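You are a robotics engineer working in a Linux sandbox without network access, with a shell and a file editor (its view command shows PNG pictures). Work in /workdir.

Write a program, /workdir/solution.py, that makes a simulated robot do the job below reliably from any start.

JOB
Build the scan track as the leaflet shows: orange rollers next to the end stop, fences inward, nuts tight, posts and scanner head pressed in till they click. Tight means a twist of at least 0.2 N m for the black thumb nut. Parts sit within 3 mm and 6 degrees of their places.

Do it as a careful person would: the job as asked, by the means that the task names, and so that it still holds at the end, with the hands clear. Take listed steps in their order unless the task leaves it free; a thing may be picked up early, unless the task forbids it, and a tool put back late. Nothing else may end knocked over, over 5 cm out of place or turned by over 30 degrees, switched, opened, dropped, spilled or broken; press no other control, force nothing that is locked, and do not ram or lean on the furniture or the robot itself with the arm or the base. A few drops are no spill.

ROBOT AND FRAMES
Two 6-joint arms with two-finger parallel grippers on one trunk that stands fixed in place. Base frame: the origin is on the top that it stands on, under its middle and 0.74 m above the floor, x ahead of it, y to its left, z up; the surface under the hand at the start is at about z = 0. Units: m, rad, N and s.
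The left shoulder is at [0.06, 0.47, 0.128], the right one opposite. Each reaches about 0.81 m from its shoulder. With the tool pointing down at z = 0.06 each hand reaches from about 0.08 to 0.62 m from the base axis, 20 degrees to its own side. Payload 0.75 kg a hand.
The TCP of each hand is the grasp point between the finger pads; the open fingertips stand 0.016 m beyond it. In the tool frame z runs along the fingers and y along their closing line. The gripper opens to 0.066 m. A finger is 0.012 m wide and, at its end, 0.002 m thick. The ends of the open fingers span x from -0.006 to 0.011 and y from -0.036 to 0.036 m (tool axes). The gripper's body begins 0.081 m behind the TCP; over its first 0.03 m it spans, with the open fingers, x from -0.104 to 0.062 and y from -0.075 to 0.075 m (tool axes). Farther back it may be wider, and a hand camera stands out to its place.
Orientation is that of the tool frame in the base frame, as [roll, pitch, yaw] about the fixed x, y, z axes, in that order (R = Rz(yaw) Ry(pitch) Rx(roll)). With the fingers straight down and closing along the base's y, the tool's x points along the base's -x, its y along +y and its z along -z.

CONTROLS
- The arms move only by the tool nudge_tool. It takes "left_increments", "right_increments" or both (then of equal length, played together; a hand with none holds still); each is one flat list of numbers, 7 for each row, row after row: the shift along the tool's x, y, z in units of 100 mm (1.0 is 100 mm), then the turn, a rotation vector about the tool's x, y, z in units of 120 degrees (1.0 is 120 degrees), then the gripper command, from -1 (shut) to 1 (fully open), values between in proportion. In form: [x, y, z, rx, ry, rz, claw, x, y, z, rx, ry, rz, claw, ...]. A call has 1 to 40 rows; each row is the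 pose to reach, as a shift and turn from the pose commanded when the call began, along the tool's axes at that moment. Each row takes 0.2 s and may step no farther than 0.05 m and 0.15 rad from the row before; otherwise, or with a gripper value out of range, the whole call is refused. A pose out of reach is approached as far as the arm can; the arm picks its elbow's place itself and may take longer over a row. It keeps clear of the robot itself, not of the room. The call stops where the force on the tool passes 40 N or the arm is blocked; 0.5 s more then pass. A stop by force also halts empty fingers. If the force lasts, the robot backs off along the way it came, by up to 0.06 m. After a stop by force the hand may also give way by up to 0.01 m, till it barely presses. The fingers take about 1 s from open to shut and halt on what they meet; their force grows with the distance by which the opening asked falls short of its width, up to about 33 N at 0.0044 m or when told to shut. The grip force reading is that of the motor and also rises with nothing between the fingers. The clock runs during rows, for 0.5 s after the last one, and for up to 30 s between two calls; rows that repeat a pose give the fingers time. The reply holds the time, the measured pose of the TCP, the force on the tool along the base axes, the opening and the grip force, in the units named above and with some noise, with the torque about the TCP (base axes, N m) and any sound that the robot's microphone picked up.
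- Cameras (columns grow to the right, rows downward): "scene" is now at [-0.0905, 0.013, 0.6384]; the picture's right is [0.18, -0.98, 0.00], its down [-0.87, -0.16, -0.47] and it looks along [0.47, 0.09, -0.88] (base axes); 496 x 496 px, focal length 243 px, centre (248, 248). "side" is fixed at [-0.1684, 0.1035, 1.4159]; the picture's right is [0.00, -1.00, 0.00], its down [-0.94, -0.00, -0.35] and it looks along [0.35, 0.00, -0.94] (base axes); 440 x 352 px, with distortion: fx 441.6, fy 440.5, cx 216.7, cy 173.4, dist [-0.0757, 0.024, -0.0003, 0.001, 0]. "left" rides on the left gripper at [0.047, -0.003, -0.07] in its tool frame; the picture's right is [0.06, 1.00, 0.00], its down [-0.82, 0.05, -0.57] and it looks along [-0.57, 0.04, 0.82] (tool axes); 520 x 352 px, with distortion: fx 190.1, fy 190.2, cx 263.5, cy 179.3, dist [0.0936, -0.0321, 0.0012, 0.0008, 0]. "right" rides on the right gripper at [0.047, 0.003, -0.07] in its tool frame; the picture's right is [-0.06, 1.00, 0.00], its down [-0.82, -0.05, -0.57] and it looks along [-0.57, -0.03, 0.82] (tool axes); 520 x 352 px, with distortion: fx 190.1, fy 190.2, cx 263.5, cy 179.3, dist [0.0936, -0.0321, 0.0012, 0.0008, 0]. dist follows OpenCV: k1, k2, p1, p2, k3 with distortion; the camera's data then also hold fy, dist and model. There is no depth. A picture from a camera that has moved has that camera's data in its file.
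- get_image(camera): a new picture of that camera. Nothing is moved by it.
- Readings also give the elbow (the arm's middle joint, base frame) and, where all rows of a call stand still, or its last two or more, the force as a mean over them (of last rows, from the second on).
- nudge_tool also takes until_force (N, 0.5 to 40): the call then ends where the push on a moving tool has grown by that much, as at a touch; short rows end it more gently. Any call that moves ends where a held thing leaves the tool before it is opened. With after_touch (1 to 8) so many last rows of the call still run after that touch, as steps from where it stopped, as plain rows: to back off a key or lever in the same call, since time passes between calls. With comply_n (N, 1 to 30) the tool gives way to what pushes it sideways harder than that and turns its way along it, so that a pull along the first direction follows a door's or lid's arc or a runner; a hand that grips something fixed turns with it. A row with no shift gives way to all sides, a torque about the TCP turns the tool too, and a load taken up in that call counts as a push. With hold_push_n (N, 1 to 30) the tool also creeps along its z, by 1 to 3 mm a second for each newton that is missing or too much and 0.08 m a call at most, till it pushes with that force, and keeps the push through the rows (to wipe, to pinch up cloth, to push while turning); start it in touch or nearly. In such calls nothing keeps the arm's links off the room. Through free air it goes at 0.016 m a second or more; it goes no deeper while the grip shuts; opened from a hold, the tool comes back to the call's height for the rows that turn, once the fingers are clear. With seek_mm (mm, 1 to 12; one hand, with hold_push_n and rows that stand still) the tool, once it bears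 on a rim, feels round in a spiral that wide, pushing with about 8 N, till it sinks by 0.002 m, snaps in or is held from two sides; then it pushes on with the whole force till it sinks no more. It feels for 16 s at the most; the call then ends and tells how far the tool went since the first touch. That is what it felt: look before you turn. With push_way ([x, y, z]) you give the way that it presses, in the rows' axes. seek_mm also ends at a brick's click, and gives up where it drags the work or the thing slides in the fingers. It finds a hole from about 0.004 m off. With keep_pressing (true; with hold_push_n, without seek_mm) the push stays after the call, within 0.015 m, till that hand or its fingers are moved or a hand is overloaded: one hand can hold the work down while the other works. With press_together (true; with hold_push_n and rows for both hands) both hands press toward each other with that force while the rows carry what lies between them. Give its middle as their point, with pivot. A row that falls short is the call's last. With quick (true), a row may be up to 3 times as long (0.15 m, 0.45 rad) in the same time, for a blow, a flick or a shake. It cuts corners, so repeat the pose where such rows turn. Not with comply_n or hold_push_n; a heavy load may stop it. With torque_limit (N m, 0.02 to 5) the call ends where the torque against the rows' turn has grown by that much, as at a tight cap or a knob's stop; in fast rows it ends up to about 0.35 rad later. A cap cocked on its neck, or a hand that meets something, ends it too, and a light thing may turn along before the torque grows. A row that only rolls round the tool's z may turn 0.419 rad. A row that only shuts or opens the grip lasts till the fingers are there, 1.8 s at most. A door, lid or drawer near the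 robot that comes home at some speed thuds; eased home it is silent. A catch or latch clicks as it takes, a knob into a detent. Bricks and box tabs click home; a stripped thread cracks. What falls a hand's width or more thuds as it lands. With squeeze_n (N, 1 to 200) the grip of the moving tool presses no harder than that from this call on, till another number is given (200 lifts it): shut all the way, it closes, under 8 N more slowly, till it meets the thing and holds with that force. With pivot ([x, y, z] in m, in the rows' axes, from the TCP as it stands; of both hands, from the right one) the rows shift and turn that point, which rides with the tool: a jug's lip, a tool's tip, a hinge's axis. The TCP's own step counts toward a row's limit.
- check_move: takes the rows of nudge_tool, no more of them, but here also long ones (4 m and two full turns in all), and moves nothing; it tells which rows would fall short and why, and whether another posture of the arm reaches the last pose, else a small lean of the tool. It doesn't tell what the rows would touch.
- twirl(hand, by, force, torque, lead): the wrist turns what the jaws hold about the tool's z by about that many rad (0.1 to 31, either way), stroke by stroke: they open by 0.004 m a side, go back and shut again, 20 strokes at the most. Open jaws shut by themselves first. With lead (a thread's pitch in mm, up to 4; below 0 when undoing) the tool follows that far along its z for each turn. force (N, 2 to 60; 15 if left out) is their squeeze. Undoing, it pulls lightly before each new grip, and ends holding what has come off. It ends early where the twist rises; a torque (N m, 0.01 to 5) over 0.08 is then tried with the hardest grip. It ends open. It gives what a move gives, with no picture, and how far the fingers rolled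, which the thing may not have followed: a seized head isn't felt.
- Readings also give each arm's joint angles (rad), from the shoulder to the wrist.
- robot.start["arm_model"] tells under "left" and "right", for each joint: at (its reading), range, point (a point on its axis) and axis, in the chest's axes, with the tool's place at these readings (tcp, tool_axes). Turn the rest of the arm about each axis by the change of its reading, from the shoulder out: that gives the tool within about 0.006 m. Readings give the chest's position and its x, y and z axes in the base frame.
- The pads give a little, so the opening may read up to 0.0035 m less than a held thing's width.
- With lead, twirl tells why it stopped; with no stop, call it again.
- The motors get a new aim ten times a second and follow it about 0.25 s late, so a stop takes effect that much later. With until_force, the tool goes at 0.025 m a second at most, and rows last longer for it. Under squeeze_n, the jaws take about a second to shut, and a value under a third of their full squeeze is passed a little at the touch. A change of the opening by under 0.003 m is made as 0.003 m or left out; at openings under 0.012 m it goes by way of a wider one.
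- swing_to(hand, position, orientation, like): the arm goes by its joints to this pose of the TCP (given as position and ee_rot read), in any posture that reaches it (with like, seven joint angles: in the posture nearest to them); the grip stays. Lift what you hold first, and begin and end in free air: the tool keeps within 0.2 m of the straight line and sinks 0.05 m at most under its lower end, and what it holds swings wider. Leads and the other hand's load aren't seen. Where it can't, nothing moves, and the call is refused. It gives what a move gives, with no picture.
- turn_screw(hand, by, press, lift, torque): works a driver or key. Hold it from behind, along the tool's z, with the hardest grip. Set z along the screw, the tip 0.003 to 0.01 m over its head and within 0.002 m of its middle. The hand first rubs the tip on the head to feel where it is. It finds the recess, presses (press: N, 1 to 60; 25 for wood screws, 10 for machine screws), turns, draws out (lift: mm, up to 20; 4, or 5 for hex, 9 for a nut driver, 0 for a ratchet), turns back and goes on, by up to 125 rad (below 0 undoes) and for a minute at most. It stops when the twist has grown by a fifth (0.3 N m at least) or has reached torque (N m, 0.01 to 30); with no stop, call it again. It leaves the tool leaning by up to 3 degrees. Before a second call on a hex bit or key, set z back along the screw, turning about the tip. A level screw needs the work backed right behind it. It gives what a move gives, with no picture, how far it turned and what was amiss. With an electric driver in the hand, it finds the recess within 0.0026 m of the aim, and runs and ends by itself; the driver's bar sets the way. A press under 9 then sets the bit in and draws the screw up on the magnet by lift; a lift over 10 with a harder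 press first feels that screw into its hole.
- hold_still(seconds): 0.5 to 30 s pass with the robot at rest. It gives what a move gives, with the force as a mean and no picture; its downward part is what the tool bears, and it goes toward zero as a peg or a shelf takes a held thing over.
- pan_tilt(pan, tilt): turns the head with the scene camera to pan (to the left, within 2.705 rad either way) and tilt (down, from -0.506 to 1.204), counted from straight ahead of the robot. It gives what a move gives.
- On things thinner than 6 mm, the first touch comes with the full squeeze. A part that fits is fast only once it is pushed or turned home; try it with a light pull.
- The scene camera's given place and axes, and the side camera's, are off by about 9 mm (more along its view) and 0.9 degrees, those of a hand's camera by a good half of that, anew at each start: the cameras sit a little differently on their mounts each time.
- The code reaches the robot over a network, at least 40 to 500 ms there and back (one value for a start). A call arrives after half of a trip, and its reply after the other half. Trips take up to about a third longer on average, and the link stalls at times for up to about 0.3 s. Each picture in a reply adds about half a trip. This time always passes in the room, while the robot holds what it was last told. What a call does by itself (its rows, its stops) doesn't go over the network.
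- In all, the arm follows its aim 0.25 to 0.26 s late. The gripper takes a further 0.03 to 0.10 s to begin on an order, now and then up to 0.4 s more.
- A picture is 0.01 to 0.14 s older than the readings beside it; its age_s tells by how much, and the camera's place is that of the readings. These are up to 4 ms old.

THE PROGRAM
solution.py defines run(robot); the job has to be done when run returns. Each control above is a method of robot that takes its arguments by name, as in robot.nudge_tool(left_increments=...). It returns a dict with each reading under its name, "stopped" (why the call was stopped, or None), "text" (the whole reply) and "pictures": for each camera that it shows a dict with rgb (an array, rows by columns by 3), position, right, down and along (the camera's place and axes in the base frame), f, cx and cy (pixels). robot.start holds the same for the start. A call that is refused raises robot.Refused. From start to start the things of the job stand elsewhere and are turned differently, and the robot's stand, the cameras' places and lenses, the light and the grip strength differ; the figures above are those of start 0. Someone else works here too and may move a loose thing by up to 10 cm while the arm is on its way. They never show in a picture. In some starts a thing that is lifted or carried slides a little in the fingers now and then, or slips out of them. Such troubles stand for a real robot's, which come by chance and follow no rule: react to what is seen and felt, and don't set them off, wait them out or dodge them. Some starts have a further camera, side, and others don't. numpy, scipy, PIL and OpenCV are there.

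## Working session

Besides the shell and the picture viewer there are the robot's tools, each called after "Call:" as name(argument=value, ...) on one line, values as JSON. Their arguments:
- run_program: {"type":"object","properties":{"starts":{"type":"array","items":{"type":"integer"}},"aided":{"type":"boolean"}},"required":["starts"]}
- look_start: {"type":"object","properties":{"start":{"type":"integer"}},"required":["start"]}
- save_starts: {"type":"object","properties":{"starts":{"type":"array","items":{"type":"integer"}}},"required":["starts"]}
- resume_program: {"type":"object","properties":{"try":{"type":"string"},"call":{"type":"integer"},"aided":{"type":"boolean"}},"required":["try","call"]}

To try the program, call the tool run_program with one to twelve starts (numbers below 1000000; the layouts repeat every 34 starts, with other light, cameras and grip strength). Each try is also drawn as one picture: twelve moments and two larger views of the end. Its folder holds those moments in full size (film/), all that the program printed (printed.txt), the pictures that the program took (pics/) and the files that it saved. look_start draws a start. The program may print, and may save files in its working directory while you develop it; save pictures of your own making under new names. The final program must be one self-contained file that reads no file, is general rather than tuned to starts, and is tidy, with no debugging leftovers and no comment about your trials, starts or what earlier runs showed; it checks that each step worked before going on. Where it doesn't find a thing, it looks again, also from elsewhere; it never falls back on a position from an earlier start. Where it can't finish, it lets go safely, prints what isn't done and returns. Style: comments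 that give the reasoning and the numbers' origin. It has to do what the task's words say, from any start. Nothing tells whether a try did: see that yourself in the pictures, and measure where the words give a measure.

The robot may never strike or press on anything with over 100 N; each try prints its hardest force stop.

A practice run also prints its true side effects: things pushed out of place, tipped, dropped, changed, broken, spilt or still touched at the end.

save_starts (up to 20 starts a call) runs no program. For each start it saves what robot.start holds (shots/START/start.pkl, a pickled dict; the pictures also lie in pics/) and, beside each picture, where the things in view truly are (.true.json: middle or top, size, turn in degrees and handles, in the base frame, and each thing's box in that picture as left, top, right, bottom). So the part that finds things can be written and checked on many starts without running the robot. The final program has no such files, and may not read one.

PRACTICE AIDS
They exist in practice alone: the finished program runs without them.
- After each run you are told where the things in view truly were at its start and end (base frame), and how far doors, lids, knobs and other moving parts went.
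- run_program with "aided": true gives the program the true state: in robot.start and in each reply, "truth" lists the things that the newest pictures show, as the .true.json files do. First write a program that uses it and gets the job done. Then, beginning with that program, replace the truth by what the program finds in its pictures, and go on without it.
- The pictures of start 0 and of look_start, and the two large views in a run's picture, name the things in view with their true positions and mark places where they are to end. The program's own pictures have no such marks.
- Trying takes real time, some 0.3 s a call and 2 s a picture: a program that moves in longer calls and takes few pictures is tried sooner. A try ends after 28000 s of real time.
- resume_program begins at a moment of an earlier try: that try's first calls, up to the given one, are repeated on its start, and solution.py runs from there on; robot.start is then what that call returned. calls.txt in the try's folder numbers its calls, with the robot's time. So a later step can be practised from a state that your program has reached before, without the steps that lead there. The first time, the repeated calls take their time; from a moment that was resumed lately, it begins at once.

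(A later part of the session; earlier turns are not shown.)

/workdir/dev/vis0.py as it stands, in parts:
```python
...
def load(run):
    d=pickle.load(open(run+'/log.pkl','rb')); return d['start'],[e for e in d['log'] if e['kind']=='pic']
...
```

View /workdir/start0/pics/000_scene.png

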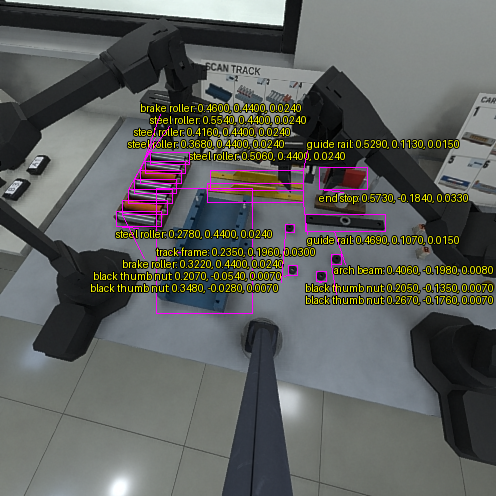

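```bash
cd /workdir && cat dev/base0.py dev/k6.py dev/k4.py dev/m2.py dev/m3.py tools/*.py solution.py; python -c "
import pickle;d=pickle.load(open('dev/Ts2.pkl','rb'));print({k:round(float(v),2) for k,v in (d[0] if isinstance(d[0],dict) else d[1]).items()})"
```

```text
import numpy as np, time, pickle, os, sys
from scipy.spatial.transform import Rotation as Rot
def Rm(r): return Rot.from_euler('xyz',r).as_matrix()
def down(yaw,pitch=0,roll=0):
    return Rot.from_euler('z',yaw).as_matrix()@Rot.from_euler('y',-pitch).as_matrix()@Rot.from_euler('x',roll).as_matrix()@np.diag([-1.,1,-1])
class B:
    def __init__(s,robot):
        s.robot=robot; s.r=robot.start; s.log=[]; s.start=robot.start
        s.cmd={h:(np.array(s.r[h+'_position']),Rm(s.r[h+'_ee_rot'])) for h in('left','right')}
        s.g={'left':1,'right':1}
    def rows(s,h,poses,**kw):
        p0,R0=s.cmd[h]; rows=[]
        for p,R in poses: rows+=list(R0.T@(p-p0)*10)+list(Rot.from_matrix(R0.T@R).as_rotvec()/(2*np.pi/3))+[s.g[h]]
        r=s.robot.nudge_tool(**{h+'_increments':[float(x) for x in rows]},**kw)
        s.r=r; s.cmd[h]=poses[-1]
        s.log.append(dict(kind='move',h=h,cmd=s.cmd[h],r={k:v for k,v in r.items() if k!='pictures'}))
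        if r['stopped']: print('STOP',r['stopped'])
        return r
    def go(s,h,p,R,g=None,hold=1,**kw):
        if g is not None: s.g[h]=g
        p=np.array(p,float);p0,R0=s.cmd[h]
        w=Rot.from_matrix(R0.T@R).as_rotvec()
        n=int(max(np.linalg.norm(p-p0)/0.04,np.linalg.norm(w)/0.13))+1
        ps=[(p0+(p-p0)*i/n,R0@Rot.from_rotvec(w*i/n).as_matrix()) for i in range(1,n+1)]
        return s.rows(h,ps+[ps[-1]]*hold,**kw)
    def pic(s,c,tag=''):
        r=s.robot.get_image(camera=c)
        s.log.append(dict(kind='pic',c=c,tag=tag,pic=r['pictures'][c],r={k:v for k,v in s.r.items() if k!='pictures'},cmd=dict(s.cmd)))
    def save(s):
        pickle.dump(dict(start=s.start,log=s.log),open('log.pkl','wb'))
from kin0 import *
D=pickle.load(open('dev/cal.pkl','rb'))
G=dict(off=[0.05]*6,cam=[0.005]*3+[0.008]*3,base=[0.005]*3,tilt=[0.008]*2,sag=[0.005,0.005,0.015,0.015],ln=[0.002]*3,gain=[0.01]*6,bl=[0.003]*6,lat=[0.002]*4,tw=[0.005]*4,ecc=[0.005]*12,blg=[0.005]*4)
def mod(h,q,x,M,sg):
    t=torques(q); q=q+x['off']+np.r_[0,x['sag'],0]*t+x['gain']*(q-[0,0,1.3,0,1.5,0])+x['bl']*sg+x['ecc'][:6]*np.sin(q)+x['ecc'][6:]*np.cos(q)+np.r_[0,x['blg'],0]*np.tanh(t/0.05); dl=x['ln']; la=x['lat']; tw=x['tw']
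    T=T_(np.array((0.06,0.47*SIDE[h],0.128))+x['base'],rv([*x['tilt'],0])@Rz(q[0]))@T_((la[0],la[1],0),rv([tw[0],0,0])@Ry(q[1]))@T_((0.05955+dl[0],0,0.3+dl[1]),rv([tw[1],0,tw[2]])@Ry(q[2]))@T_((0,0,0.3+dl[2]),Rz(q[3]))@T_((la[2],la[3],0),rv([tw[3],0,0])@Ry(q[4])@Rz(q[5]))@T_((0,0,0.1997))
    return T@M@ex(x['cam'])
def cal(h,Q,Ts,M,Tw,use,SG):
    def full(y):
        x={k:np.zeros(len(v)) for k,v in G.items()}; i=0
        for k in use: x[k]=y[i:i+len(G[k])]*G[k]; i+=len(G[k])
        return x
    def res(y):
        x=full(y); r=[]
        for q,T,sg in zip(Q,Ts,SG):
            d=lg(inv(Tw)@mod(h,q,x,M,sg)@T); r.append(np.r_[d[:3]*1e3,np.degrees(d[3:])*2.5]/0.3)
        return np.r_[np.ravel(r),y]
    s=least_squares(res,np.zeros(sum(len(G[k]) for k in use)),method='lm'); return full(s.x),s.fun[:6*len(Q)].reshape(-1,6)*0.3/[1,1,1,2.5,2.5,2.5]
if __name__=='__main__':
 for extra in([],['tilt'],['tilt','sag'],['tilt','ln'],['tilt','gain'],['tilt','bl'],['tilt','lat'],['tilt','tw'],['tilt','ecc'],['tilt','blg']):
    R=[];X=[]
    for (s,h),(Q,Ts,M,Tw) in D.items():
        x,r=cal(h,Q,Ts,M,Tw,['off','cam','base']+extra,np.sign(np.diff(np.r_[[Q[0]],Q],axis=0))); R.append(r)
        if extra: X.append(x[extra[-1]]*1e3)
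    print(extra,np.sqrt((np.concatenate(R)**2).mean(0)),np.array([np.sqrt((r[:,:3]**2).sum(1).mean()) for r in R]))
    if X and len(X[0])<7: print('    ',' '.join(str(np.round(a,1)) for a in X))
from kin0 import *
import os
par,_=pickle.load(open('dev/Ts2.pkl','rb')); sh=frame(par)
def fmask(pics):
    med=np.median([p.rgb for p in pics],0).astype(np.uint8); g=med.max(2); m=(g<0.55*np.percentile(g,85))&(med[...,2].astype(int)-med[...,0]<10); m[:110]=0
    return cv2.dilate(cv2.morphologyEx(m.astype(np.uint8),cv2.MORPH_OPEN,np.ones((3,3))),np.ones((9,9)))>0
if __name__=='__main__':
  out={}
  for s in(5,8,16):
    st,P=load(f'runs/006_start{s}'); F=st['truth'][0]; Tw=T_(F['centre'][:2]+[0],Rz(np.radians(F['yaw'])))
    for h in SIDE:
        pics=[Pic(e['pic']) for e in P if e['c']==h]; mask=fmask(pics); M=mount(st,h); Q=[ik(h,p.T@inv(M)) for p in pics]
        R=[search(p,inv(p.T)@Tw,sh,mask,[0.007]*3+[0.05]*3) for p in pics]; k=np.argsort([-r[1] for r in R])[:12]
        x=calib(h,[Q[i] for i in k],[R[i][0] for i in k],M,Tw,SD())
        R=[fit(p,inv(model(h,q,x,M))@Tw@ex(x[30:]),sh,mask,sched=((5,2),(3,1),(3,0.7),(3,0.7))) for p,q in zip(pics,Q)]
        print(s,h,np.round([r[1] for r in R],2))
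        out[s,h]=(Q,[r[0] for r in R],M,Tw)
  pickle.dump(out,open('dev/cal.pkl','wb'))
from vis0 import *
np.set_printoptions(suppress=True,linewidth=200,precision=2)
st5,P5=load('runs/005_start0'); pr=[Pic(e['pic']) for e in P5]; D=pickle.load(open('dev/C5.pkl','rb')); C=D['C']; MK=[D['ml'] if e['c']=='left' else D['mr'] for e in P5]
def measure(mk,par,To,idx,fix=(),free=None,sched=((8,4),(6,3),(5,2),(4,1.5),(3,1),(3,0.7),(3,0.7),(3,0.7)),others=()):
    free=[k for k in par if k not in fix]; n=len(free); Cs=[C[i] for i in idx]; acc=np.zeros((len(idx),6))
    for R,sig in sched:
      for _ in range(2):
        sh=mk(par); shs=[mk({**par,k:par[k]+0.01}) for k in free]; N=n+3+6*len(idx); H=np.zeros((N,N)); g=np.zeros(N); ws=[]
        for j,i in enumerate(idx):
            pic=pr[i]; T=ex(acc[j])@inv(Cs[j])@To; o=observe(pic,T,sh,R,MK[i],[(T@inv(To)@A,b) for A,b in others],step=0.002)
            if o is None: ws.append(0); continue
            Pc=ap(T,o['P']); uv=pic.px(Pc); off,w=pick(o,uv,sig); r=-off; ws.append(w.mean())
            G=np.stack([((pic.px(Pc+e*1e-5)-uv)*o['n']).sum(1)/1e-5 for e in np.eye(3)],1); Go=G@T[:3,:3]
            Js=[((s2.points(o['eye'],o['C'])[0][o['i']]-o['P'])*Go).sum(1)/0.01 for s2 in shs]
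            J=np.c_[np.array(Js).T,Go[:,:2],np.cross(o['P'],Go)[:,2],G,np.cross(Pc,G)]; ix=np.r_[np.arange(n+3),n+3+6*j+np.arange(6)]
            H[np.ix_(ix,ix)]+=J.T@(J*w[:,None]); g[ix]+=J.T@(w*r)
        pw=np.tile([1/0.001**2]*3+[1/0.001**2]*3,len(idx)); H+=np.diag(np.r_[np.full(n,0.3),1e4,1e4,30,pw]); g[n+3:]+=pw*acc.ravel(); x=-np.linalg.solve(H,g)
        par={**par,**{k:par[k]+x[i] for i,k in enumerate(free)}}; To=To@ex([x[n],x[n+1],0,0,0,x[n+2]]); acc+=x[n+3:].reshape(-1,6)
    print({k:round(float(par[k]),1) for k in free},To[:3,3]*1e3,np.degrees(np.arctan2(To[1,0],To[0,0])).round(1),'w',np.round(ws,2))
    sh=mk(par); ims=[]
    for j,i in enumerate(idx):
        o=observe(pr[i],ex(acc[j])@inv(Cs[j])@To,sh,2,MK[i],step=0.003)
        if o is None: continue
        lo=np.maximum(o['uv'].min(0)-8,0); wh=o['uv'].max(0)+8-lo; sc=min(5,390/wh[0],300/wh[1]); ims.append(draw(pr[i],[(o['uv'],(255,0,255))],sc,(*lo,*wh)))
    return par,To,ims
def mm(p): return {k:v/1000 for k,v in p.items()}
def roller(p):
    q=mm(p); s=Shape(); s.cyl((-q['lb'],0,q['z']),q['r'],2*q['lb'],0); s.cyl((-q['la'],0,q['z']),q['ra'],2*q['la'],0); return s
def rail(p):
    q=mm(p); s=Shape(); s.box((-q['L'],-q['w'],0),(q['L'],q['w'],q['t']))
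    for g in(1,-1): s.circle((g*q['xh'],q['yh'],q['t']),q['rh'])
    pts=[(-q['f0'],q['t']),(-q['f0'],q['z1']),(-q['f1'],q['H']),(q['f1'],q['H']),(q['f0'],q['z1']),(q['f0'],q['t'])]
    for y in(q['y0'],q['y1']): s.line(*[(x,y,z) for x,z in pts])
    for x,z in pts: s.line((x,q['y0'],z),(x,q['y1'],z))
    s.solid_pts([(x,y,z) for x,z in pts for y in(q['y0'],q['y1'])]); return s
def stop(p):
    q=mm(p); s=Shape(); s.box((-q['t'],-q['w'],0),(q['t'],q['w'],q['H']))
    for g in(1,-1): s.box((-q['tt'],g*q['w'],q['z0']),(q['tt'],g*q['wt'],q['z1']))
    return s
def beam(p):
    q=mm(p); s=Shape(); s.box((-q['L'],-q['w'],0),(q['L'],q['w'],q['t']))
    for g in(1,-1): s.circle((g*q['xh'],0,q['t']),q['rh'])
    s.cyl((0,0,q['t']),q['ro'],q['H']-q['t']); s.circle((0,0,q['H']),q['ri']); return s
def nut(p):
    q=mm(p); s=Shape(); s.cyl((0,0,0),q['r'],q['H']); s.circle((0,0,q['H']),q['ri']); return s
def stand(p):
    q=mm(p); s=Shape(); s.box((-q['w'],-q['L'],0),(q['w'],q['L'],q['t']))
    for g in(1,-1): s.cyl((0,g*q['yp'],q['t']),q['rp'],q['zs']-q['t']); s.cyl((0,g*q['yp'],q['zs']),q['rq'],q['zt']-q['zs'],rims=(0,1))
    s.cyl((0,0,q['h0']),q['rh'],q['h1']-q['h0']); s.circle((0,0,q['h2']),q['rg']); return s
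Tp=lambda x,y,a:T_((x,y,0),Rz(np.radians(a)))
if __name__=='__main__':
    I=[]
    p,T,im=measure(roller,dict(lb=60,la=74.5,r=14,ra=4,z=24),Tp(0.414,0.44,90),[4,5,6,7],sched=((4,2),(3,1),(3,0.7),(3,0.7))); I+=im[:2]
    p,T,im=measure(rail,dict(L=165,w=12,t=4,xh=120,yh=0,rh=4,f0=88,f1=70,z1=10,H=30,y0=8,y1=12),Tp(0.482,0.134,-87),[11,12,13,14,15]); I+=im[:3]
    p,T,im=measure(stop,dict(t=10,w=62,H=66,tt=3,wt=74.5,z0=0.5,z1=36),Tp(0.573,-0.184,-1),[30,33,36,37,40,41,42]); I+=[im[0],im[5],im[6]]
    p,T,im=measure(beam,dict(L=122,w=16,t=10,xh=106,rh=5,ro=12,ri=8,H=16),Tp(0.406,-0.198,-84),[29,30,31,32,33,37,39,42]); I+=[im[1],im[4]]
    p,T,im=measure(nut,dict(r=13,H=13,ri=3.5),Tp(0.205,-0.135,0),[24,25,26,27]); I+=im[1:3]
    p,T,im=measure(stand,dict(w=20,L=75,t=18,yp=58,rp=7,zs=130,rq=4,zt=145,h0=19,h1=50,h2=52,rh=18,rg=7),Tp(0.47,-0.19,0),[29,30,33,34,35,36,37,39],sched=((12,6),(10,5),(8,4),(6,3),(5,2),(4,1.5),(3,1),(3,0.7),(3,0.7))); I+=im[1:]
    cv2.imwrite('view/a.png',grid(I,5))
from m2 import *
I=[]; Z=T_((0,0,-0.004)); S=((5,2),(4,1.5),(3,1),(3,0.7),(2,0.6),(2,0.5))
p,T,im=measure(roller,dict(lb=61,la=74.5,r=14,ra=4,z=23),Tp(0.416,0.44,90),[4,5,6,7],fix=('r','z'),sched=S); I+=im[1:3]
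p,T,im=measure(rail,dict(L=165,w=12,t=4,xh=120,yh=0,rh=4.3,f0=85,f1=70,z1=10,H=30,y0=8,y1=12),T_((0,0,-0.003))@Tp(0.482,0.134,-86.7),[11,12,13,14,15],fix=('L','w','H','y1','yh'),sched=S); I+=im[:3]
p,T,im=measure(stop,dict(t=10,w=61.5,H=66,tt=3,wt=74.5,z0=1,z1=38),Z@Tp(0.5733,-0.1848,-0.5),[30,33,36,40,41,42],fix=('t','H','wt'),sched=S); I+=[im[0],im[4]]
p,T,im=measure(beam,dict(L=122,w=16,t=10,xh=106,rh=5.3,ro=12.5,ri=8.5,H=16),T_((0,0,-0.001))@Tp(0.4063,-0.1988,-84.5),[29,30,31,32,33,39,42],fix=('L','w','H'),sched=S); I+=[im[1],im[6]]
p,T,im=measure(nut,dict(r=13,H=13,ri=3.8),T_((0,0,-0.005))@Tp(0.2055,-0.1335,0),[24,25,26,27],fix=('H',),sched=S); I+=im[1:2]
p,T,im=measure(stand,dict(w=22,L=76,t=20,yp=60,rp=7.5,zs=134,rq=4.5,zt=150,h0=20,h1=52,h2=54,rh=19,rg=8),T_((0,0,-0.002))@Tp(0.469,-0.181,-0.4),[29,30,33,34,35,36,39],sched=((8,4),(6,3))+S); I+=im[1:6]
cv2.imwrite('view/a.png',grid(I,5))
import pickle,sys,cv2,numpy as np
# crop.py run out cols scale  idx:x0:y0:w:h ...
L=pickle.load(open(sys.argv[1]+'/log.pkl','rb'))['log']
P=[e for e in L if e['kind']=='pic']
cols=int(sys.argv[3]); sc=float(sys.argv[4])
ims=[]
for a in sys.argv[5:]:
    i,x,y,w,h=map(int,a.split(':'))
    im=P[i]['pic']['rgb'][y:y+h,x:x+w,::-1].copy()
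    im=cv2.resize(im,None,fx=sc,fy=sc,interpolation=cv2.INTER_CUBIC)
    im=(255*(im/255.)**0.6).astype(np.uint8)
    cv2.putText(im,a,(5,20),0,0.6,(0,255,255),1); ims.append(im)
H=max(i.shape[0] for i in ims);W=max(i.shape[1] for i in ims)
ims=[cv2.copyMakeBorder(i,0,H-i.shape[0],0,W-i.shape[1],0) for i in ims]
while len(ims)%cols: ims.append(ims[0]*0)
cv2.imwrite(sys.argv[2],np.vstack([np.hstack(ims[i:i+cols]) for i in range(0,len(ims),cols)]))
import pickle,sys,cv2,numpy as np
# mont.py run out cols scale idx...
L=pickle.load(open(sys.argv[1]+'/log.pkl','rb'))['log']
P=[e for e in L if e['kind']=='pic']
cols=int(sys.argv[3]); sc=float(sys.argv[4]); idx=[int(a) for a in sys.argv[5:]]
ims=[]
for i in idx:
    im=P[i]['pic']['rgb'][:,:,::-1].copy()
    im=cv2.resize(im,(int(520*sc),int(352*sc)),interpolation=cv2.INTER_CUBIC)
    im=(255*(im/255.)**0.7).astype(np.uint8)
    cv2.putText(im,str(i),(5,25),0,0.8,(0,255,255),2); ims.append(im)
while len(ims)%cols: ims.append(ims[0]*0)
cv2.imwrite(sys.argv[2],np.vstack([np.hstack(ims[i:i+cols]) for i in range(0,len(ims),cols)]))
import sys,cv2
# up.py in out scale [x0 y0 x1 y1]
im=cv2.imread(sys.argv[1]); s=float(sys.argv[3])
if len(sys.argv)>4:
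    x0,y0,x1,y1=map(int,sys.argv[4:8]); im=im[y0:y1,x0:x1]
cv2.imwrite(sys.argv[2],cv2.resize(im,None,fx=s,fy=s,interpolation=cv2.INTER_CUBIC))
import numpy as np, time, pickle, os, sys
from scipy.spatial.transform import Rotation as Rot
def Rm(r): return Rot.from_euler('xyz',r).as_matrix()
def down(yaw,pitch=0,roll=0):
    return Rot.from_euler('z',yaw).as_matrix()@Rot.from_euler('y',-pitch).as_matrix()@Rot.from_euler('x',roll).as_matrix()@np.diag([-1.,1,-1])
class B:
    def __init__(s,robot):
        s.robot=robot; s.r=robot.start; s.log=[]; s.start=robot.start
        s.cmd={h:(np.array(s.r[h+'_position']),Rm(s.r[h+'_ee_rot'])) for h in('left','right')}
        s.g={'left':1,'right':1}
    def rows(s,h,poses,**kw):
        p0,R0=s.cmd[h]; rows=[]
        for p,R in poses: rows+=list(R0.T@(p-p0)*10)+list(Rot.from_matrix(R0.T@R).as_rotvec()/(2*np.pi/3))+[s.g[h]]
        r=s.robot.nudge_tool(**{h+'_increments':[float(x) for x in rows]},**kw)
        s.r=r; s.cmd[h]=poses[-1]
        s.log.append(dict(kind='move',h=h,cmd=s.cmd[h],r={k:v for k,v in r.items() if k!='pictures'}))
        if r['stopped']: print('STOP',r['stopped'])
        return r
    def go(s,h,p,R,g=None,hold=1,**kw):
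        if g is not None: s.g[h]=g
        p=np.array(p,float);p0,R0=s.cmd[h]
        w=Rot.from_matrix(R0.T@R).as_rotvec()
        n=int(max(np.linalg.norm(p-p0)/0.04,np.linalg.norm(w)/0.13))+1
        ps=[(p0+(p-p0)*i/n,R0@Rot.from_rotvec(w*i/n).as_matrix()) for i in range(1,n+1)]
        return s.rows(h,ps+[ps[-1]]*hold,**kw)
    def pic(s,c,tag=''):
        r=s.robot.get_image(camera=c)
        s.log.append(dict(kind='pic',c=c,tag=tag,pic=r['pictures'][c],r={k:v for k,v in s.r.items() if k!='pictures'},cmd=dict(s.cmd)))
    def save(s):
        pickle.dump(dict(start=s.start,log=s.log),open('log.pkl','wb'))
def rv(w): return Rot.from_rotvec(w).as_matrix()
def Rz(a): return rv([0,0,a])
def Ry(a): return rv([0,a,0])
def T_(p=(0,0,0),R=np.eye(3)):
    T=np.eye(4); T[:3,3]=p; T[:3,:3]=R; return T
SIDE={'left':1,'right':-1}
def fk(h,q):
    return T_(np.array((0.06,0.47*SIDE[h],0.128)),Rz(q[0])@Ry(q[1]))@T_((0.05955,0,0.3),Ry(q[2]))@T_((0,0,0.3),Rz(q[3])@Ry(q[4])@Rz(q[5]))@T_((0,0,0.1997))
def ik(h,T):
    w=T[:3,3]-0.1997*T[:3,2]-(0.06,0.47*SIDE[h],0.128); q0=np.arctan2(w[1],w[0]); r=np.hypot(w[0],w[1]); L1=np.hypot(0.05955,0.3); al=np.arctan2(0.05955,0.3)
    e=np.arccos(np.clip((r*r+w[2]**2-L1**2-0.09)/(2*L1*0.3),-1,1)); q1=np.arctan2(r,w[2])-np.arctan2(0.3*np.sin(e),L1+0.3*np.cos(e))-al; q2=e+al
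    M=(Rz(q0)@Ry(q1+q2)).T@T[:3,:3]
    return np.array([q0,q1,q2,np.arctan2(M[1,2],M[0,2]),np.arccos(M[2,2]),np.arctan2(M[2,1],-M[2,0])])
def run(robot):
    np.set_printoptions(suppress=True,precision=2,linewidth=200)
    b=B(robot); rng=np.random.default_rng(0)
    F=[t for t in robot.start['truth'] if t['name']=='track frame'][0]; c=np.array(F['centre'])
    def goq(h,q,hold=2):
        q0=ik(h,T_(*b.cmd[h])); n=2
        while True:
            Ts=[fk(h,q0+(q-q0)*i/n) for i in range(n+1)]
            if all(np.linalg.norm(A[:3,3]-Bb[:3,3])<0.045 and Rot.from_matrix(A[:3,:3].T@Bb[:3,:3]).magnitude()<0.14 for A,Bb in zip(Ts,Ts[1:])): break
            n+=1
        ps=[(T[:3,3],T[:3,:3]) for T in Ts[1:]]; ps+=[ps[-1]]*hold
        for i in range(0,len(ps),40): r=b.rows(h,ps[i:i+40])
        return r
    rd=lambda h:ik(h,T_(b.r[h+'_position'],Rm(b.r[h+'_ee_rot'])))
    try:
        for h,o in(('left','right'),('right','left')):
            goq(o,ik(o,T_((0.3,0.5*SIDE[o],0.3),down(0))),0)
            qs=[]
            while len(qs)<22:
                p=c+rng.uniform([-0.25,-0.35,0.15],[0.2,0.35,0.32]); R=down(rng.uniform(-np.pi,np.pi),rng.uniform(-0.7,0.7),rng.uniform(-0.6,0.6))
                q=ik(h,T_(p,R)); v=R.T@(c-p)-[0.047,0,-0.07]; d=np.linalg.norm(v)
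                if p[0]<0.14 or p[0]>0.5 or q[2]<0.4 or q[2]>2.4 or abs(q[3])>1.2 or not 0.4<q[4]<2.1 or abs(q[5])>2.6 or q[1]>1.1 or d>0.42 or v@[-0.35,0,0.94]/d<0.96: continue
                qs.append(q)
            qs.sort(key=lambda q:q[5])
            for q in qs: goq(h,q); b.pic(h,'frame')
        h='right'; q=ik(h,T_((0.35,-0.15,0.2),down(0))); goq(h,q,0); q0=q.copy()
        print('arr',np.degrees(rd(h)-q0))
        for s in(0.5,1,3):
            b.r=robot.hold_still(seconds=s); print('hold',np.degrees(rd(h)-q0),b.r[h+'_contact_force'],b.r[h+'_torque'])
        if abs(c[1]-0.04)<0.002:
          for d in [0.15]*10+[-0.15]*16+[0.5]*4+[-0.5]*4:
            q=q+np.radians(d); T=fk(h,q); b.rows(h,[(T[:3,3],T[:3,:3])]*2); print('%.2f'%np.degrees(q-q0)[0],np.degrees(rd(h)-q0))
    finally: b.save()
{'H': 40.0, 'yo': 88.0, 'yi': 64.0, 'ym': 76.0, 'zf': 1.44, 'x0': -159.0, 'pitch': 48.0, 'xe': 169.26, 'sw': 8.72, 'ew': 6.98, 'zb': 29.05, 'eb': 3.0, 'ch': 2.0, 'cz': 2.0, 'xa': -15.0, 'aw': 32.0, 'ah': 26.86, 'ye': 122.0, 'ya': 106.0, 'ra': 4.95, 's0': -135.0, 's1': 105.0, 'ys': 76.0, 'rs': 3.06, 'st': 54.33}
```

```bash
cd /workdir && cat shots/0/pics/000_scene.true.json | head -c 3000; ls shots/0 shots/0/pics; python - <<'E'
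import cv2,numpy as np
ims=[]
for s in range(12):
    im=cv2.imread(f'shots/{s}/pics/000_scene.png'); im=im[40:400]; cv2.putText(im,str(s),(5,25),0,0.9,(0,0,255),2); ims.append(im)
cv2.imwrite('view/a.png',np.vstack([np.hstack(ims[i:i+4]) for i in range(0,12,4)]))
E
```

```text
{"time_s": 0.0, "things": [{"name": "track frame", "centre": [0.235, 0.196, 0.03], "size": [0.37, 0.244, 0.059], "yaw": -180.0, "tilt": 0, "foot_top_z": [0.0, 0.059], "box": [156, 188, 252, 313]}, {"name": "steel roller", "centre": [0.278, 0.44, 0.024], "size": [0.028, 0.028, 0.149], "yaw": 180.0, "tilt": 90, "foot_top_z": [0.008, 0.04], "box": [116, 211, 161, 226]}, {"name": "steel roller", "centre": [0.368, 0.44, 0.024], "size": [0.028, 0.028, 0.149], "yaw": 0.0, "tilt": 90, "foot_top_z": [0.008, 0.04], "box": [128, 189, 172, 203]}, {"name": "steel roller", "centre": [0.416, 0.44, 0.024], "size": [0.028, 0.028, 0.149], "yaw": 180.0, "tilt": 90, "foot_top_z": [0.008, 0.04], "box": [134, 179, 176, 193]}, {"name": "steel roller", "centre": [0.506, 0.44, 0.024], "size": [0.028, 0.028, 0.149], "yaw": 0.0, "tilt": 90, "foot_top_z": [0.008, 0.04], "box": [145, 161, 185, 173]}, {"name": "steel roller", "centre": [0.554, 0.44, 0.024], "size": [0.028, 0.028, 0.149], "yaw": 180.0, "tilt": 90, "foot_top_z": [0.008, 0.04], "box": [150, 152, 189, 164]}, {"name": "brake roller", "centre": [0.322, 0.44, 0.024], "size": [0.028, 0.028, 0.149], "yaw": 0.0, "tilt": 90, "foot_top_z": [0.008, 0.04], "box": [122, 200, 167, 214]}, {"name": "brake roller", "centre": [0.46, 0.44, 0.024], "size": [0.028, 0.028, 0.149], "yaw": 0.0, "tilt": 90, "foot_top_z": [0.008, 0.04], "box": [140, 170, 181, 183]}, {"name": "end stop", "centre": [0.573, -0.184, 0.033], "size": [0.02, 0.149, 0.066], "yaw": -1.0, "tilt": 0, "foot_top_z":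 [0.0, 0.066], "box": [319, 167, 367, 189]}, {"name": "guide rail", "centre": [0.469, 0.107, 0.015], "size": [0.33, 0.024, 0.03], "yaw": -86.0, "tilt": 0, "foot_top_z": [0.0, 0.03], "box": [207, 183, 303, 202]}, {"name": "guide rail", "centre": [0.529, 0.113, 0.015], "size": [0.33, 0.024, 0.03], "yaw": -88.0, "tilt": 0, "foot_top_z": [0.0, 0.03], "box": [210, 170, 303, 190]}, {"name": "arch beam", "centre": [0.406, -0.198, 0.008], "size": [0.244, 0.032, 0.016], "yaw": -84.0, "tilt": 0, "foot_top_z": [0.0, 0.016], "box": [305, 214, 385, 231]}, {"name": "black thumb nut", "centre": [0.207, -0.054, 0.007], "size": [0.026, 0.026, 0.013], "yaw": -62.0, "tilt": 0, "foot_top_z": [0.0, 0.013], "box": [288, 265, 297, 275]}, {"name": "black thumb nut", "centre": [0.205, -0.135, 0.007], "size": [0.026, 0.026, 0.013], "yaw": 141.0, "tilt": 0, "foot_top_z": [0.0, 0.013], "box": [316, 271, 326, 281]}, {"name": "black thumb nut", "centre": [0.348, -0.028, 0.007], "size": [0.026, 0.026, 0.013], "yaw": 139.0, "tilt": 0, "foot_top_z": [0.0, 0.013], "box": [285, 224, 294, 232]}, {"name": "black thumb nut", "centre": [0.267, -0.176, 0.007], "size": [0.026, 0.026, 0.013], "yaw": 81.0, "tilt": 0, "foot_top_z": [0.0, 0.013], "box": [331, 254, 341, 264]}]}shots/0:
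pics
start.pkl

shots/0/pics:
000_left.json
000_left.png
000_left.true.json
000_right.json
000_right.png
000_right.true.json
000_scene.json
000_scene.png
000_scene.true.json
000_side.json
000_side.png
000_side.true.json
```

View /workdir/view/a.png

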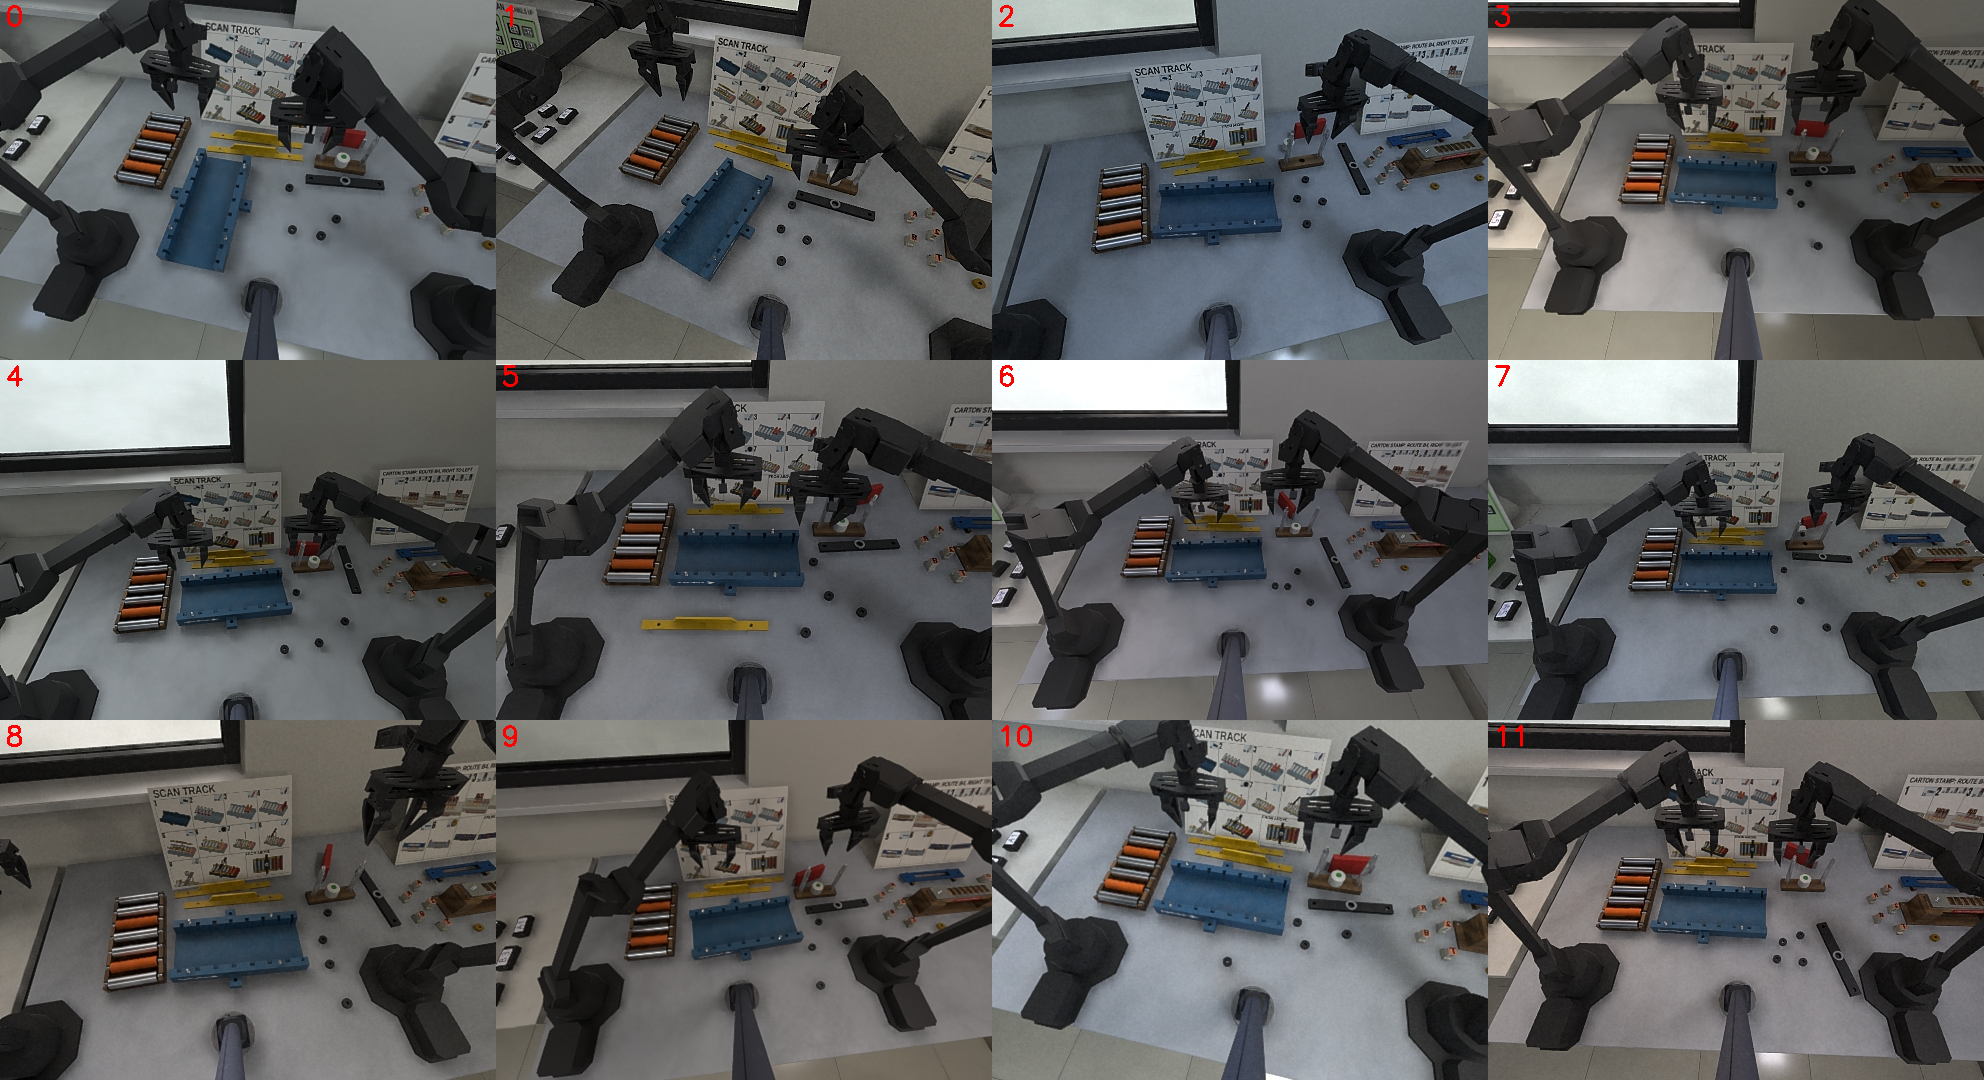

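```bash
cd /workdir && cat > dev/lay.py <<'E'
import json,numpy as np,glob
def things(s):
    out=[]
    for c in('scene','side','left','right'):
        try: T=json.load(open(f'shots/{s}/pics/000_{c}.true.json'))['things']
        except FileNotFoundError: continue
        for t in T:
            if not any(u['name']==t['name'] and np.allclose(u['centre'],t['centre'],atol=0.002) for u in out): out.append(t)
    return out
if __name__=='__main__':
  L=np.array([0.06,0.47]);R=np.array([0.06,-0.47])
  for s in range(34):
    T=things(s); g=lambda n:[t for t in T if n in t['name']]
    F=g('frame')[0]; c=np.array(F['centre'][:2]); a=np.radians(F['yaw']); M=np.array([[np.cos(a),-np.sin(a)],[np.sin(a),np.cos(a)]])
    f=lambda x,y:c+M@[x,y]; d=lambda p:'%2.0f/%2.0f'%(100*np.linalg.norm(p-L),100*np.linalg.norm(p-R))
    ro=np.array([t['centre'][:2] for t in g('roller')]); st=np.array([ro[:,0].min()+0.193,ro[0,1]-0.62])
    print('%2d (%.2f %5.2f %4.0f)'%(s,*c,F['yaw']),'s0',d(f(-.159,0)),'s4',d(f(.033,0)),'s5',d(f(.081,0)),'s6',d(f(.129,0)),'E',d(f(.169,0)),'stop',*[d(np.array(t['centre'][:2])) for t in g('end stop')],'ear',d(f(-.015,.106)),d(f(-.015,-.106)),'stand',d(st),'beam',*[d(np.array(t['centre'][:2])) for t in g('beam')],'rail',*[d(np.array(t['centre'][:2])) for t in g('rail')],'ro',d(ro[ro[:,0].argmin()]),d(ro[ro[:,0].argmax()]))
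E
python dev/lay.py
```

```text
 0 (0.23  0.20 -180) s0 43/75 s4 31/68 s5 29/67 s6 28/67 E 27/67 stop 83/59 ear 42/59 25/80 stand 77/50 beam 75/44 rail 55/71 59/75 ro 22/94 49/104
 1 (0.23  0.23  -10) s0 22/72 s4 32/72 s5 36/72 s6 40/73 E 43/74 stop 82/68 ear 22/82 37/61 stand 69/57 beam 66/49 rail 51/80 55/88 ro 23/103 50/112
 2 (0.33 -0.05  -98) s0 47/65 s4 61/47 s5 65/43 s6 70/39 E 73/35 stop 108/56 ear 64/57 52/48 stand 94/42 beam 109/36 rail 72/60 72/66 ro 32/74 54/86
 3 (0.29  0.05  -93) s0 36/72 s4 51/54 s5 55/49 s6 60/45 E 63/42 stop 91/52 ear 54/63 42/55 stand 83/41 beam 85/34 rail 59/65 62/70 ro 21/83 46/92
 4 (0.36 -0.01  -89) s0 44/68 s4 60/52 s5 64/48 s6 68/45 E 72/42 stop 92/51 ear 62/62 51/51 stand 90/43 beam 102/39 rail 67/64 69/69 ro 28/79 53/91
 5 (0.35  0.04  -90) s0 40/73 s4 55/56 s5 59/52 s6 63/48 E 67/45 stop 100/55 ear 57/66 45/56 stand 86/45 beam 87/37 rail 36/59 65/72 ro 25/84 51/95
 6 (0.33  0.06  -90) s0 37/74 s4 52/56 s5 56/52 s6 60/48 E 64/45 stop 92/60 ear 54/66 43/57 stand 86/45 beam 92/26 rail 62/67 65/72 ro 25/84 51/95
 7 (0.33  0.01  -92) s0 41/70 s4 56/52 s5 60/48 s6 65/44 E 68/41 stop 101/54 ear 59/62 47/53 stand 90/43 beam 93/35 rail 63/65 68/68 ro 28/79 53/91
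 8 (0.23 -0.05  -94) s0 40/61 s4 58/43 s5 62/38 s6 67/34 E 70/30 stop 98/44 ear 58/51 50/45 stand 91/32 beam 105/29 rail 63/54 64/60 ro 26/72 46/81
 9 (0.24 -0.03  -86) s0 38/62 s4 57/44 s5 61/40 s6 66/36 E 70/33 stop 87/41 ear 56/54 50/45 stand 86/34 beam 90/25 rail 58/59 66/57 ro 22/77 43/86
10 (0.30  0.14  -90) s0 29/81 s4 44/62 s5 48/58 s6 52/54 E 55/50 stop 81/49 ear 47/71 34/64 stand 74/46 beam 76/37 rail 53/71 55/77 ro 17/93 45/101
11 (0.29  0.10  -92) s0 32/76 s4 47/58 s5 51/54 s6 55/49 E 59/46 stop 85/54 ear 50/67 38/60 stand 79/43 beam 78/18 rail 53/73 58/73 ro 19/88 45/97
12 (0.23  0.01  -94) s0 35/66 s4 52/47 s5 57/43 s6 61/38 E 65/35 stop 91/46 ear 53/56 45/50 stand 86/34 beam 90/25 rail 59/59 62/62 ro 22/77 43/86
13 (0.20  0.08   95) s0 57/42 s4 38/60 s5 33/65 s6 29/69 E 25/73 stop 86/51 ear 41/53 46/60 stand 79/43 beam 89/32 rail 50/69 58/73 ro 19/88 45/97
14 (0.35 -0.04  -92) s0 46/66 s4 61/49 s5 65/45 s6 70/41 E 73/38 stop 99/54 ear 63/59 52/48 stand 94/42 beam 105/31 rail 68/64 72/66 ro 32/74 54/86
15 (0.28  0.00  -87) s0 38/67 s4 55/50 s5 59/46 s6 64/42 E 68/38 stop 92/57 ear 55/59 47/50 stand 88/39 beam 102/37 rail 64/60 65/66 ro 25/78 48/88
16 (0.36  0.16  -89) s0 33/84 s4 46/67 s5 49/63 s6 53/58 E 57/55 stop 82/55 ear 50/76 36/67 stand 77/50 beam 77/42 rail 56/77 60/80 ro 22/94 49/104
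17 (0.22  0.03  -96) s0 33/68 s4 50/49 s5 54/44 s6 59/40 E 62/36 stop 92/56 ear 51/57 42/53 stand 86/45 beam 74/45 rail 59/67 65/69 ro 25/84 51/95
18 (0.30 -0.06  -90) s0 44/62 s4 61/45 s5 66/41 s6 70/37 E 74/34 stop 99/49 ear 62/55 53/45 stand 92/37 beam 92/29 rail 64/60 69/62 ro 28/73 50/84
19 (0.20  0.22   13) s0 28/66 s4 29/72 s5 31/74 s6 34/77 E 37/79 stop 78/61 ear 18/80 38/60 stand 70/50 beam 65/47 rail 48/79 53/81 ro 17/97 44/106
20 (0.36  0.01  -89) s0 42/71 s4 57/54 s5 62/50 s6 66/46 E 70/43 stop 96/59 ear 60/64 48/53 stand 90/43 beam 95/26 rail 70/62 69/69 ro 28/79 53/91
21 (0.30  0.01  -90) s0 38/68 s4 55/51 s5 59/47 s6 63/43 E 67/39 stop 94/52 ear 56/60 46/51 stand 88/39 beam 105/43 rail 62/61 65/65 ro 25/78 48/88
22 (0.34  0.01  -90) s0 41/70 s4 56/53 s5 61/49 s6 65/45 E 68/42 stop 94/53 ear 58/63 47/52 stand 90/43 beam 89/35 rail 64/65 69/69 ro 28/79 53/91
23 (0.22 -0.07   90) s0 71/29 s4 53/46 s5 48/51 s6 44/55 E 40/59 stop 105/62 ear 56/39 61/47 stand 94/42 beam 94/33 rail 69/54 72/59 ro 32/74 54/86
24 (0.35  0.15  -93) s0 34/83 s4 45/65 s5 49/61 s6 53/57 E 56/53 stop 84/65 ear 50/74 35/67 stand 77/50 beam 94/49 rail 55/80 60/80 ro 22/94 49/104
25 (0.28  0.13  -93) s0 29/80 s4 43/61 s5 47/57 s6 51/52 E 55/49 stop 84/55 ear 46/70 34/64 stand 74/46 beam 76/38 rail 52/74 55/77 ro 17/93 45/101
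26 (0.34  0.05  -82) s0 37/72 s4 53/56 s5 58/52 s6 62/49 E 66/46 stop 94/65 ear 55/67 45/54 stand 86/45 beam 90/36 rail 61/71 65/73 ro 25/84 51/95
27 (0.35 -0.04  -89) s0 46/65 s4 62/49 s5 66/45 s6 71/42 E 74/39 stop 105/53 ear 64/60 53/48 stand 94/42 beam 97/35 rail 67/63 71/66 ro 32/74 54/86
28 (0.28 -0.06  -83) s0 42/61 s4 60/44 s5 65/41 s6 70/37 E 74/35 stop 98/47 ear 60/55 54/43 stand 92/37 beam 95/29 rail 65/59 69/62 ro 28/73 50/84
29 (0.26  0.10  -94) s0 30/76 s4 45/57 s5 49/53 s6 53/48 E 57/45 stop 89/53 ear 48/66 36/60 stand 79/43 beam 77/36 rail 51/70 58/70 ro 19/88 45/97
30 (0.34  0.05  -92) s0 39/74 s4 53/56 s5 57/52 s6 61/48 E 65/44 stop 94/61 ear 56/66 44/57 stand 86/45 beam 82/36 rail 64/67 65/73 ro 25/84 51/95
31 (0.35  0.06  -89) s0 39/74 s4 54/57 s5 58/53 s6 62/50 E 65/47 stop 95/58 ear 56/67 44/57 stand 86/45 beam 105/52 rail 61/71 65/73 ro 25/84 51/95
32 (0.35 -0.06  -90) s0 47/64 s4 63/48 s5 68/44 s6 72/40 E 76/38 stop 107/63 ear 65/58 55/46 stand 94/42 beam 92/35 rail 71/59 70/67 ro 32/74 54/86
33 (0.31  0.10  -86) s0 32/77 s4 47/60 s5 52/56 s6 56/52 E 60/48 stop 90/58 ear 50/69 39/60 stand 81/48 beam 77/41 rail 56/74 61/78 ro 23/89 50/99
```

```bash
cd /workdir && ls runs/003_start0/pics runs/005_start0/pics | head -80; python tools/mont.py runs/005_start0 view/a.png 3 1.2 5 13 25 34 45 50
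```

```text
runs/003_start0/pics:
000_left.json
000_left.png
000_right.json
000_right.png
000_scene.json
000_scene.png
000_side.json
000_side.png
002_left.json
002_left.png
004_left.json
004_left.png
007_left.json
007_left.png
009_left.json
009_left.png
011_left.json
011_left.png
014_left.json
014_left.png
016_left.json
016_left.png
018_right.json
018_right.png
021_right.json
021_right.png
022_scene.json
022_scene.png

runs/005_start0/pics:
000_left.json
000_left.png
000_right.json
000_right.png
000_scene.json
000_scene.png
000_side.json
000_side.png
003_left.json
003_left.png
006_left.json
006_left.png
008_left.json
008_left.png
010_left.json
010_left.png
013_left.json
013_left.png
015_left.json
015_left.png
017_left.json
017_left.png
020_left.json
020_left.png
022_left.json
022_left.png
025_left.json
025_left.png
027_left.json
027_left.png
029_left.json
029_left.png
032_left.json
032_left.png
034_left.json
034_left.png
037_left.json
037_left.png
039_left.json
039_left.png
043_right.json
043_right.png
045_right.json
045_right.png
048_right.json
048_right.png
050_right.json
050_right.png
052_right.json
```

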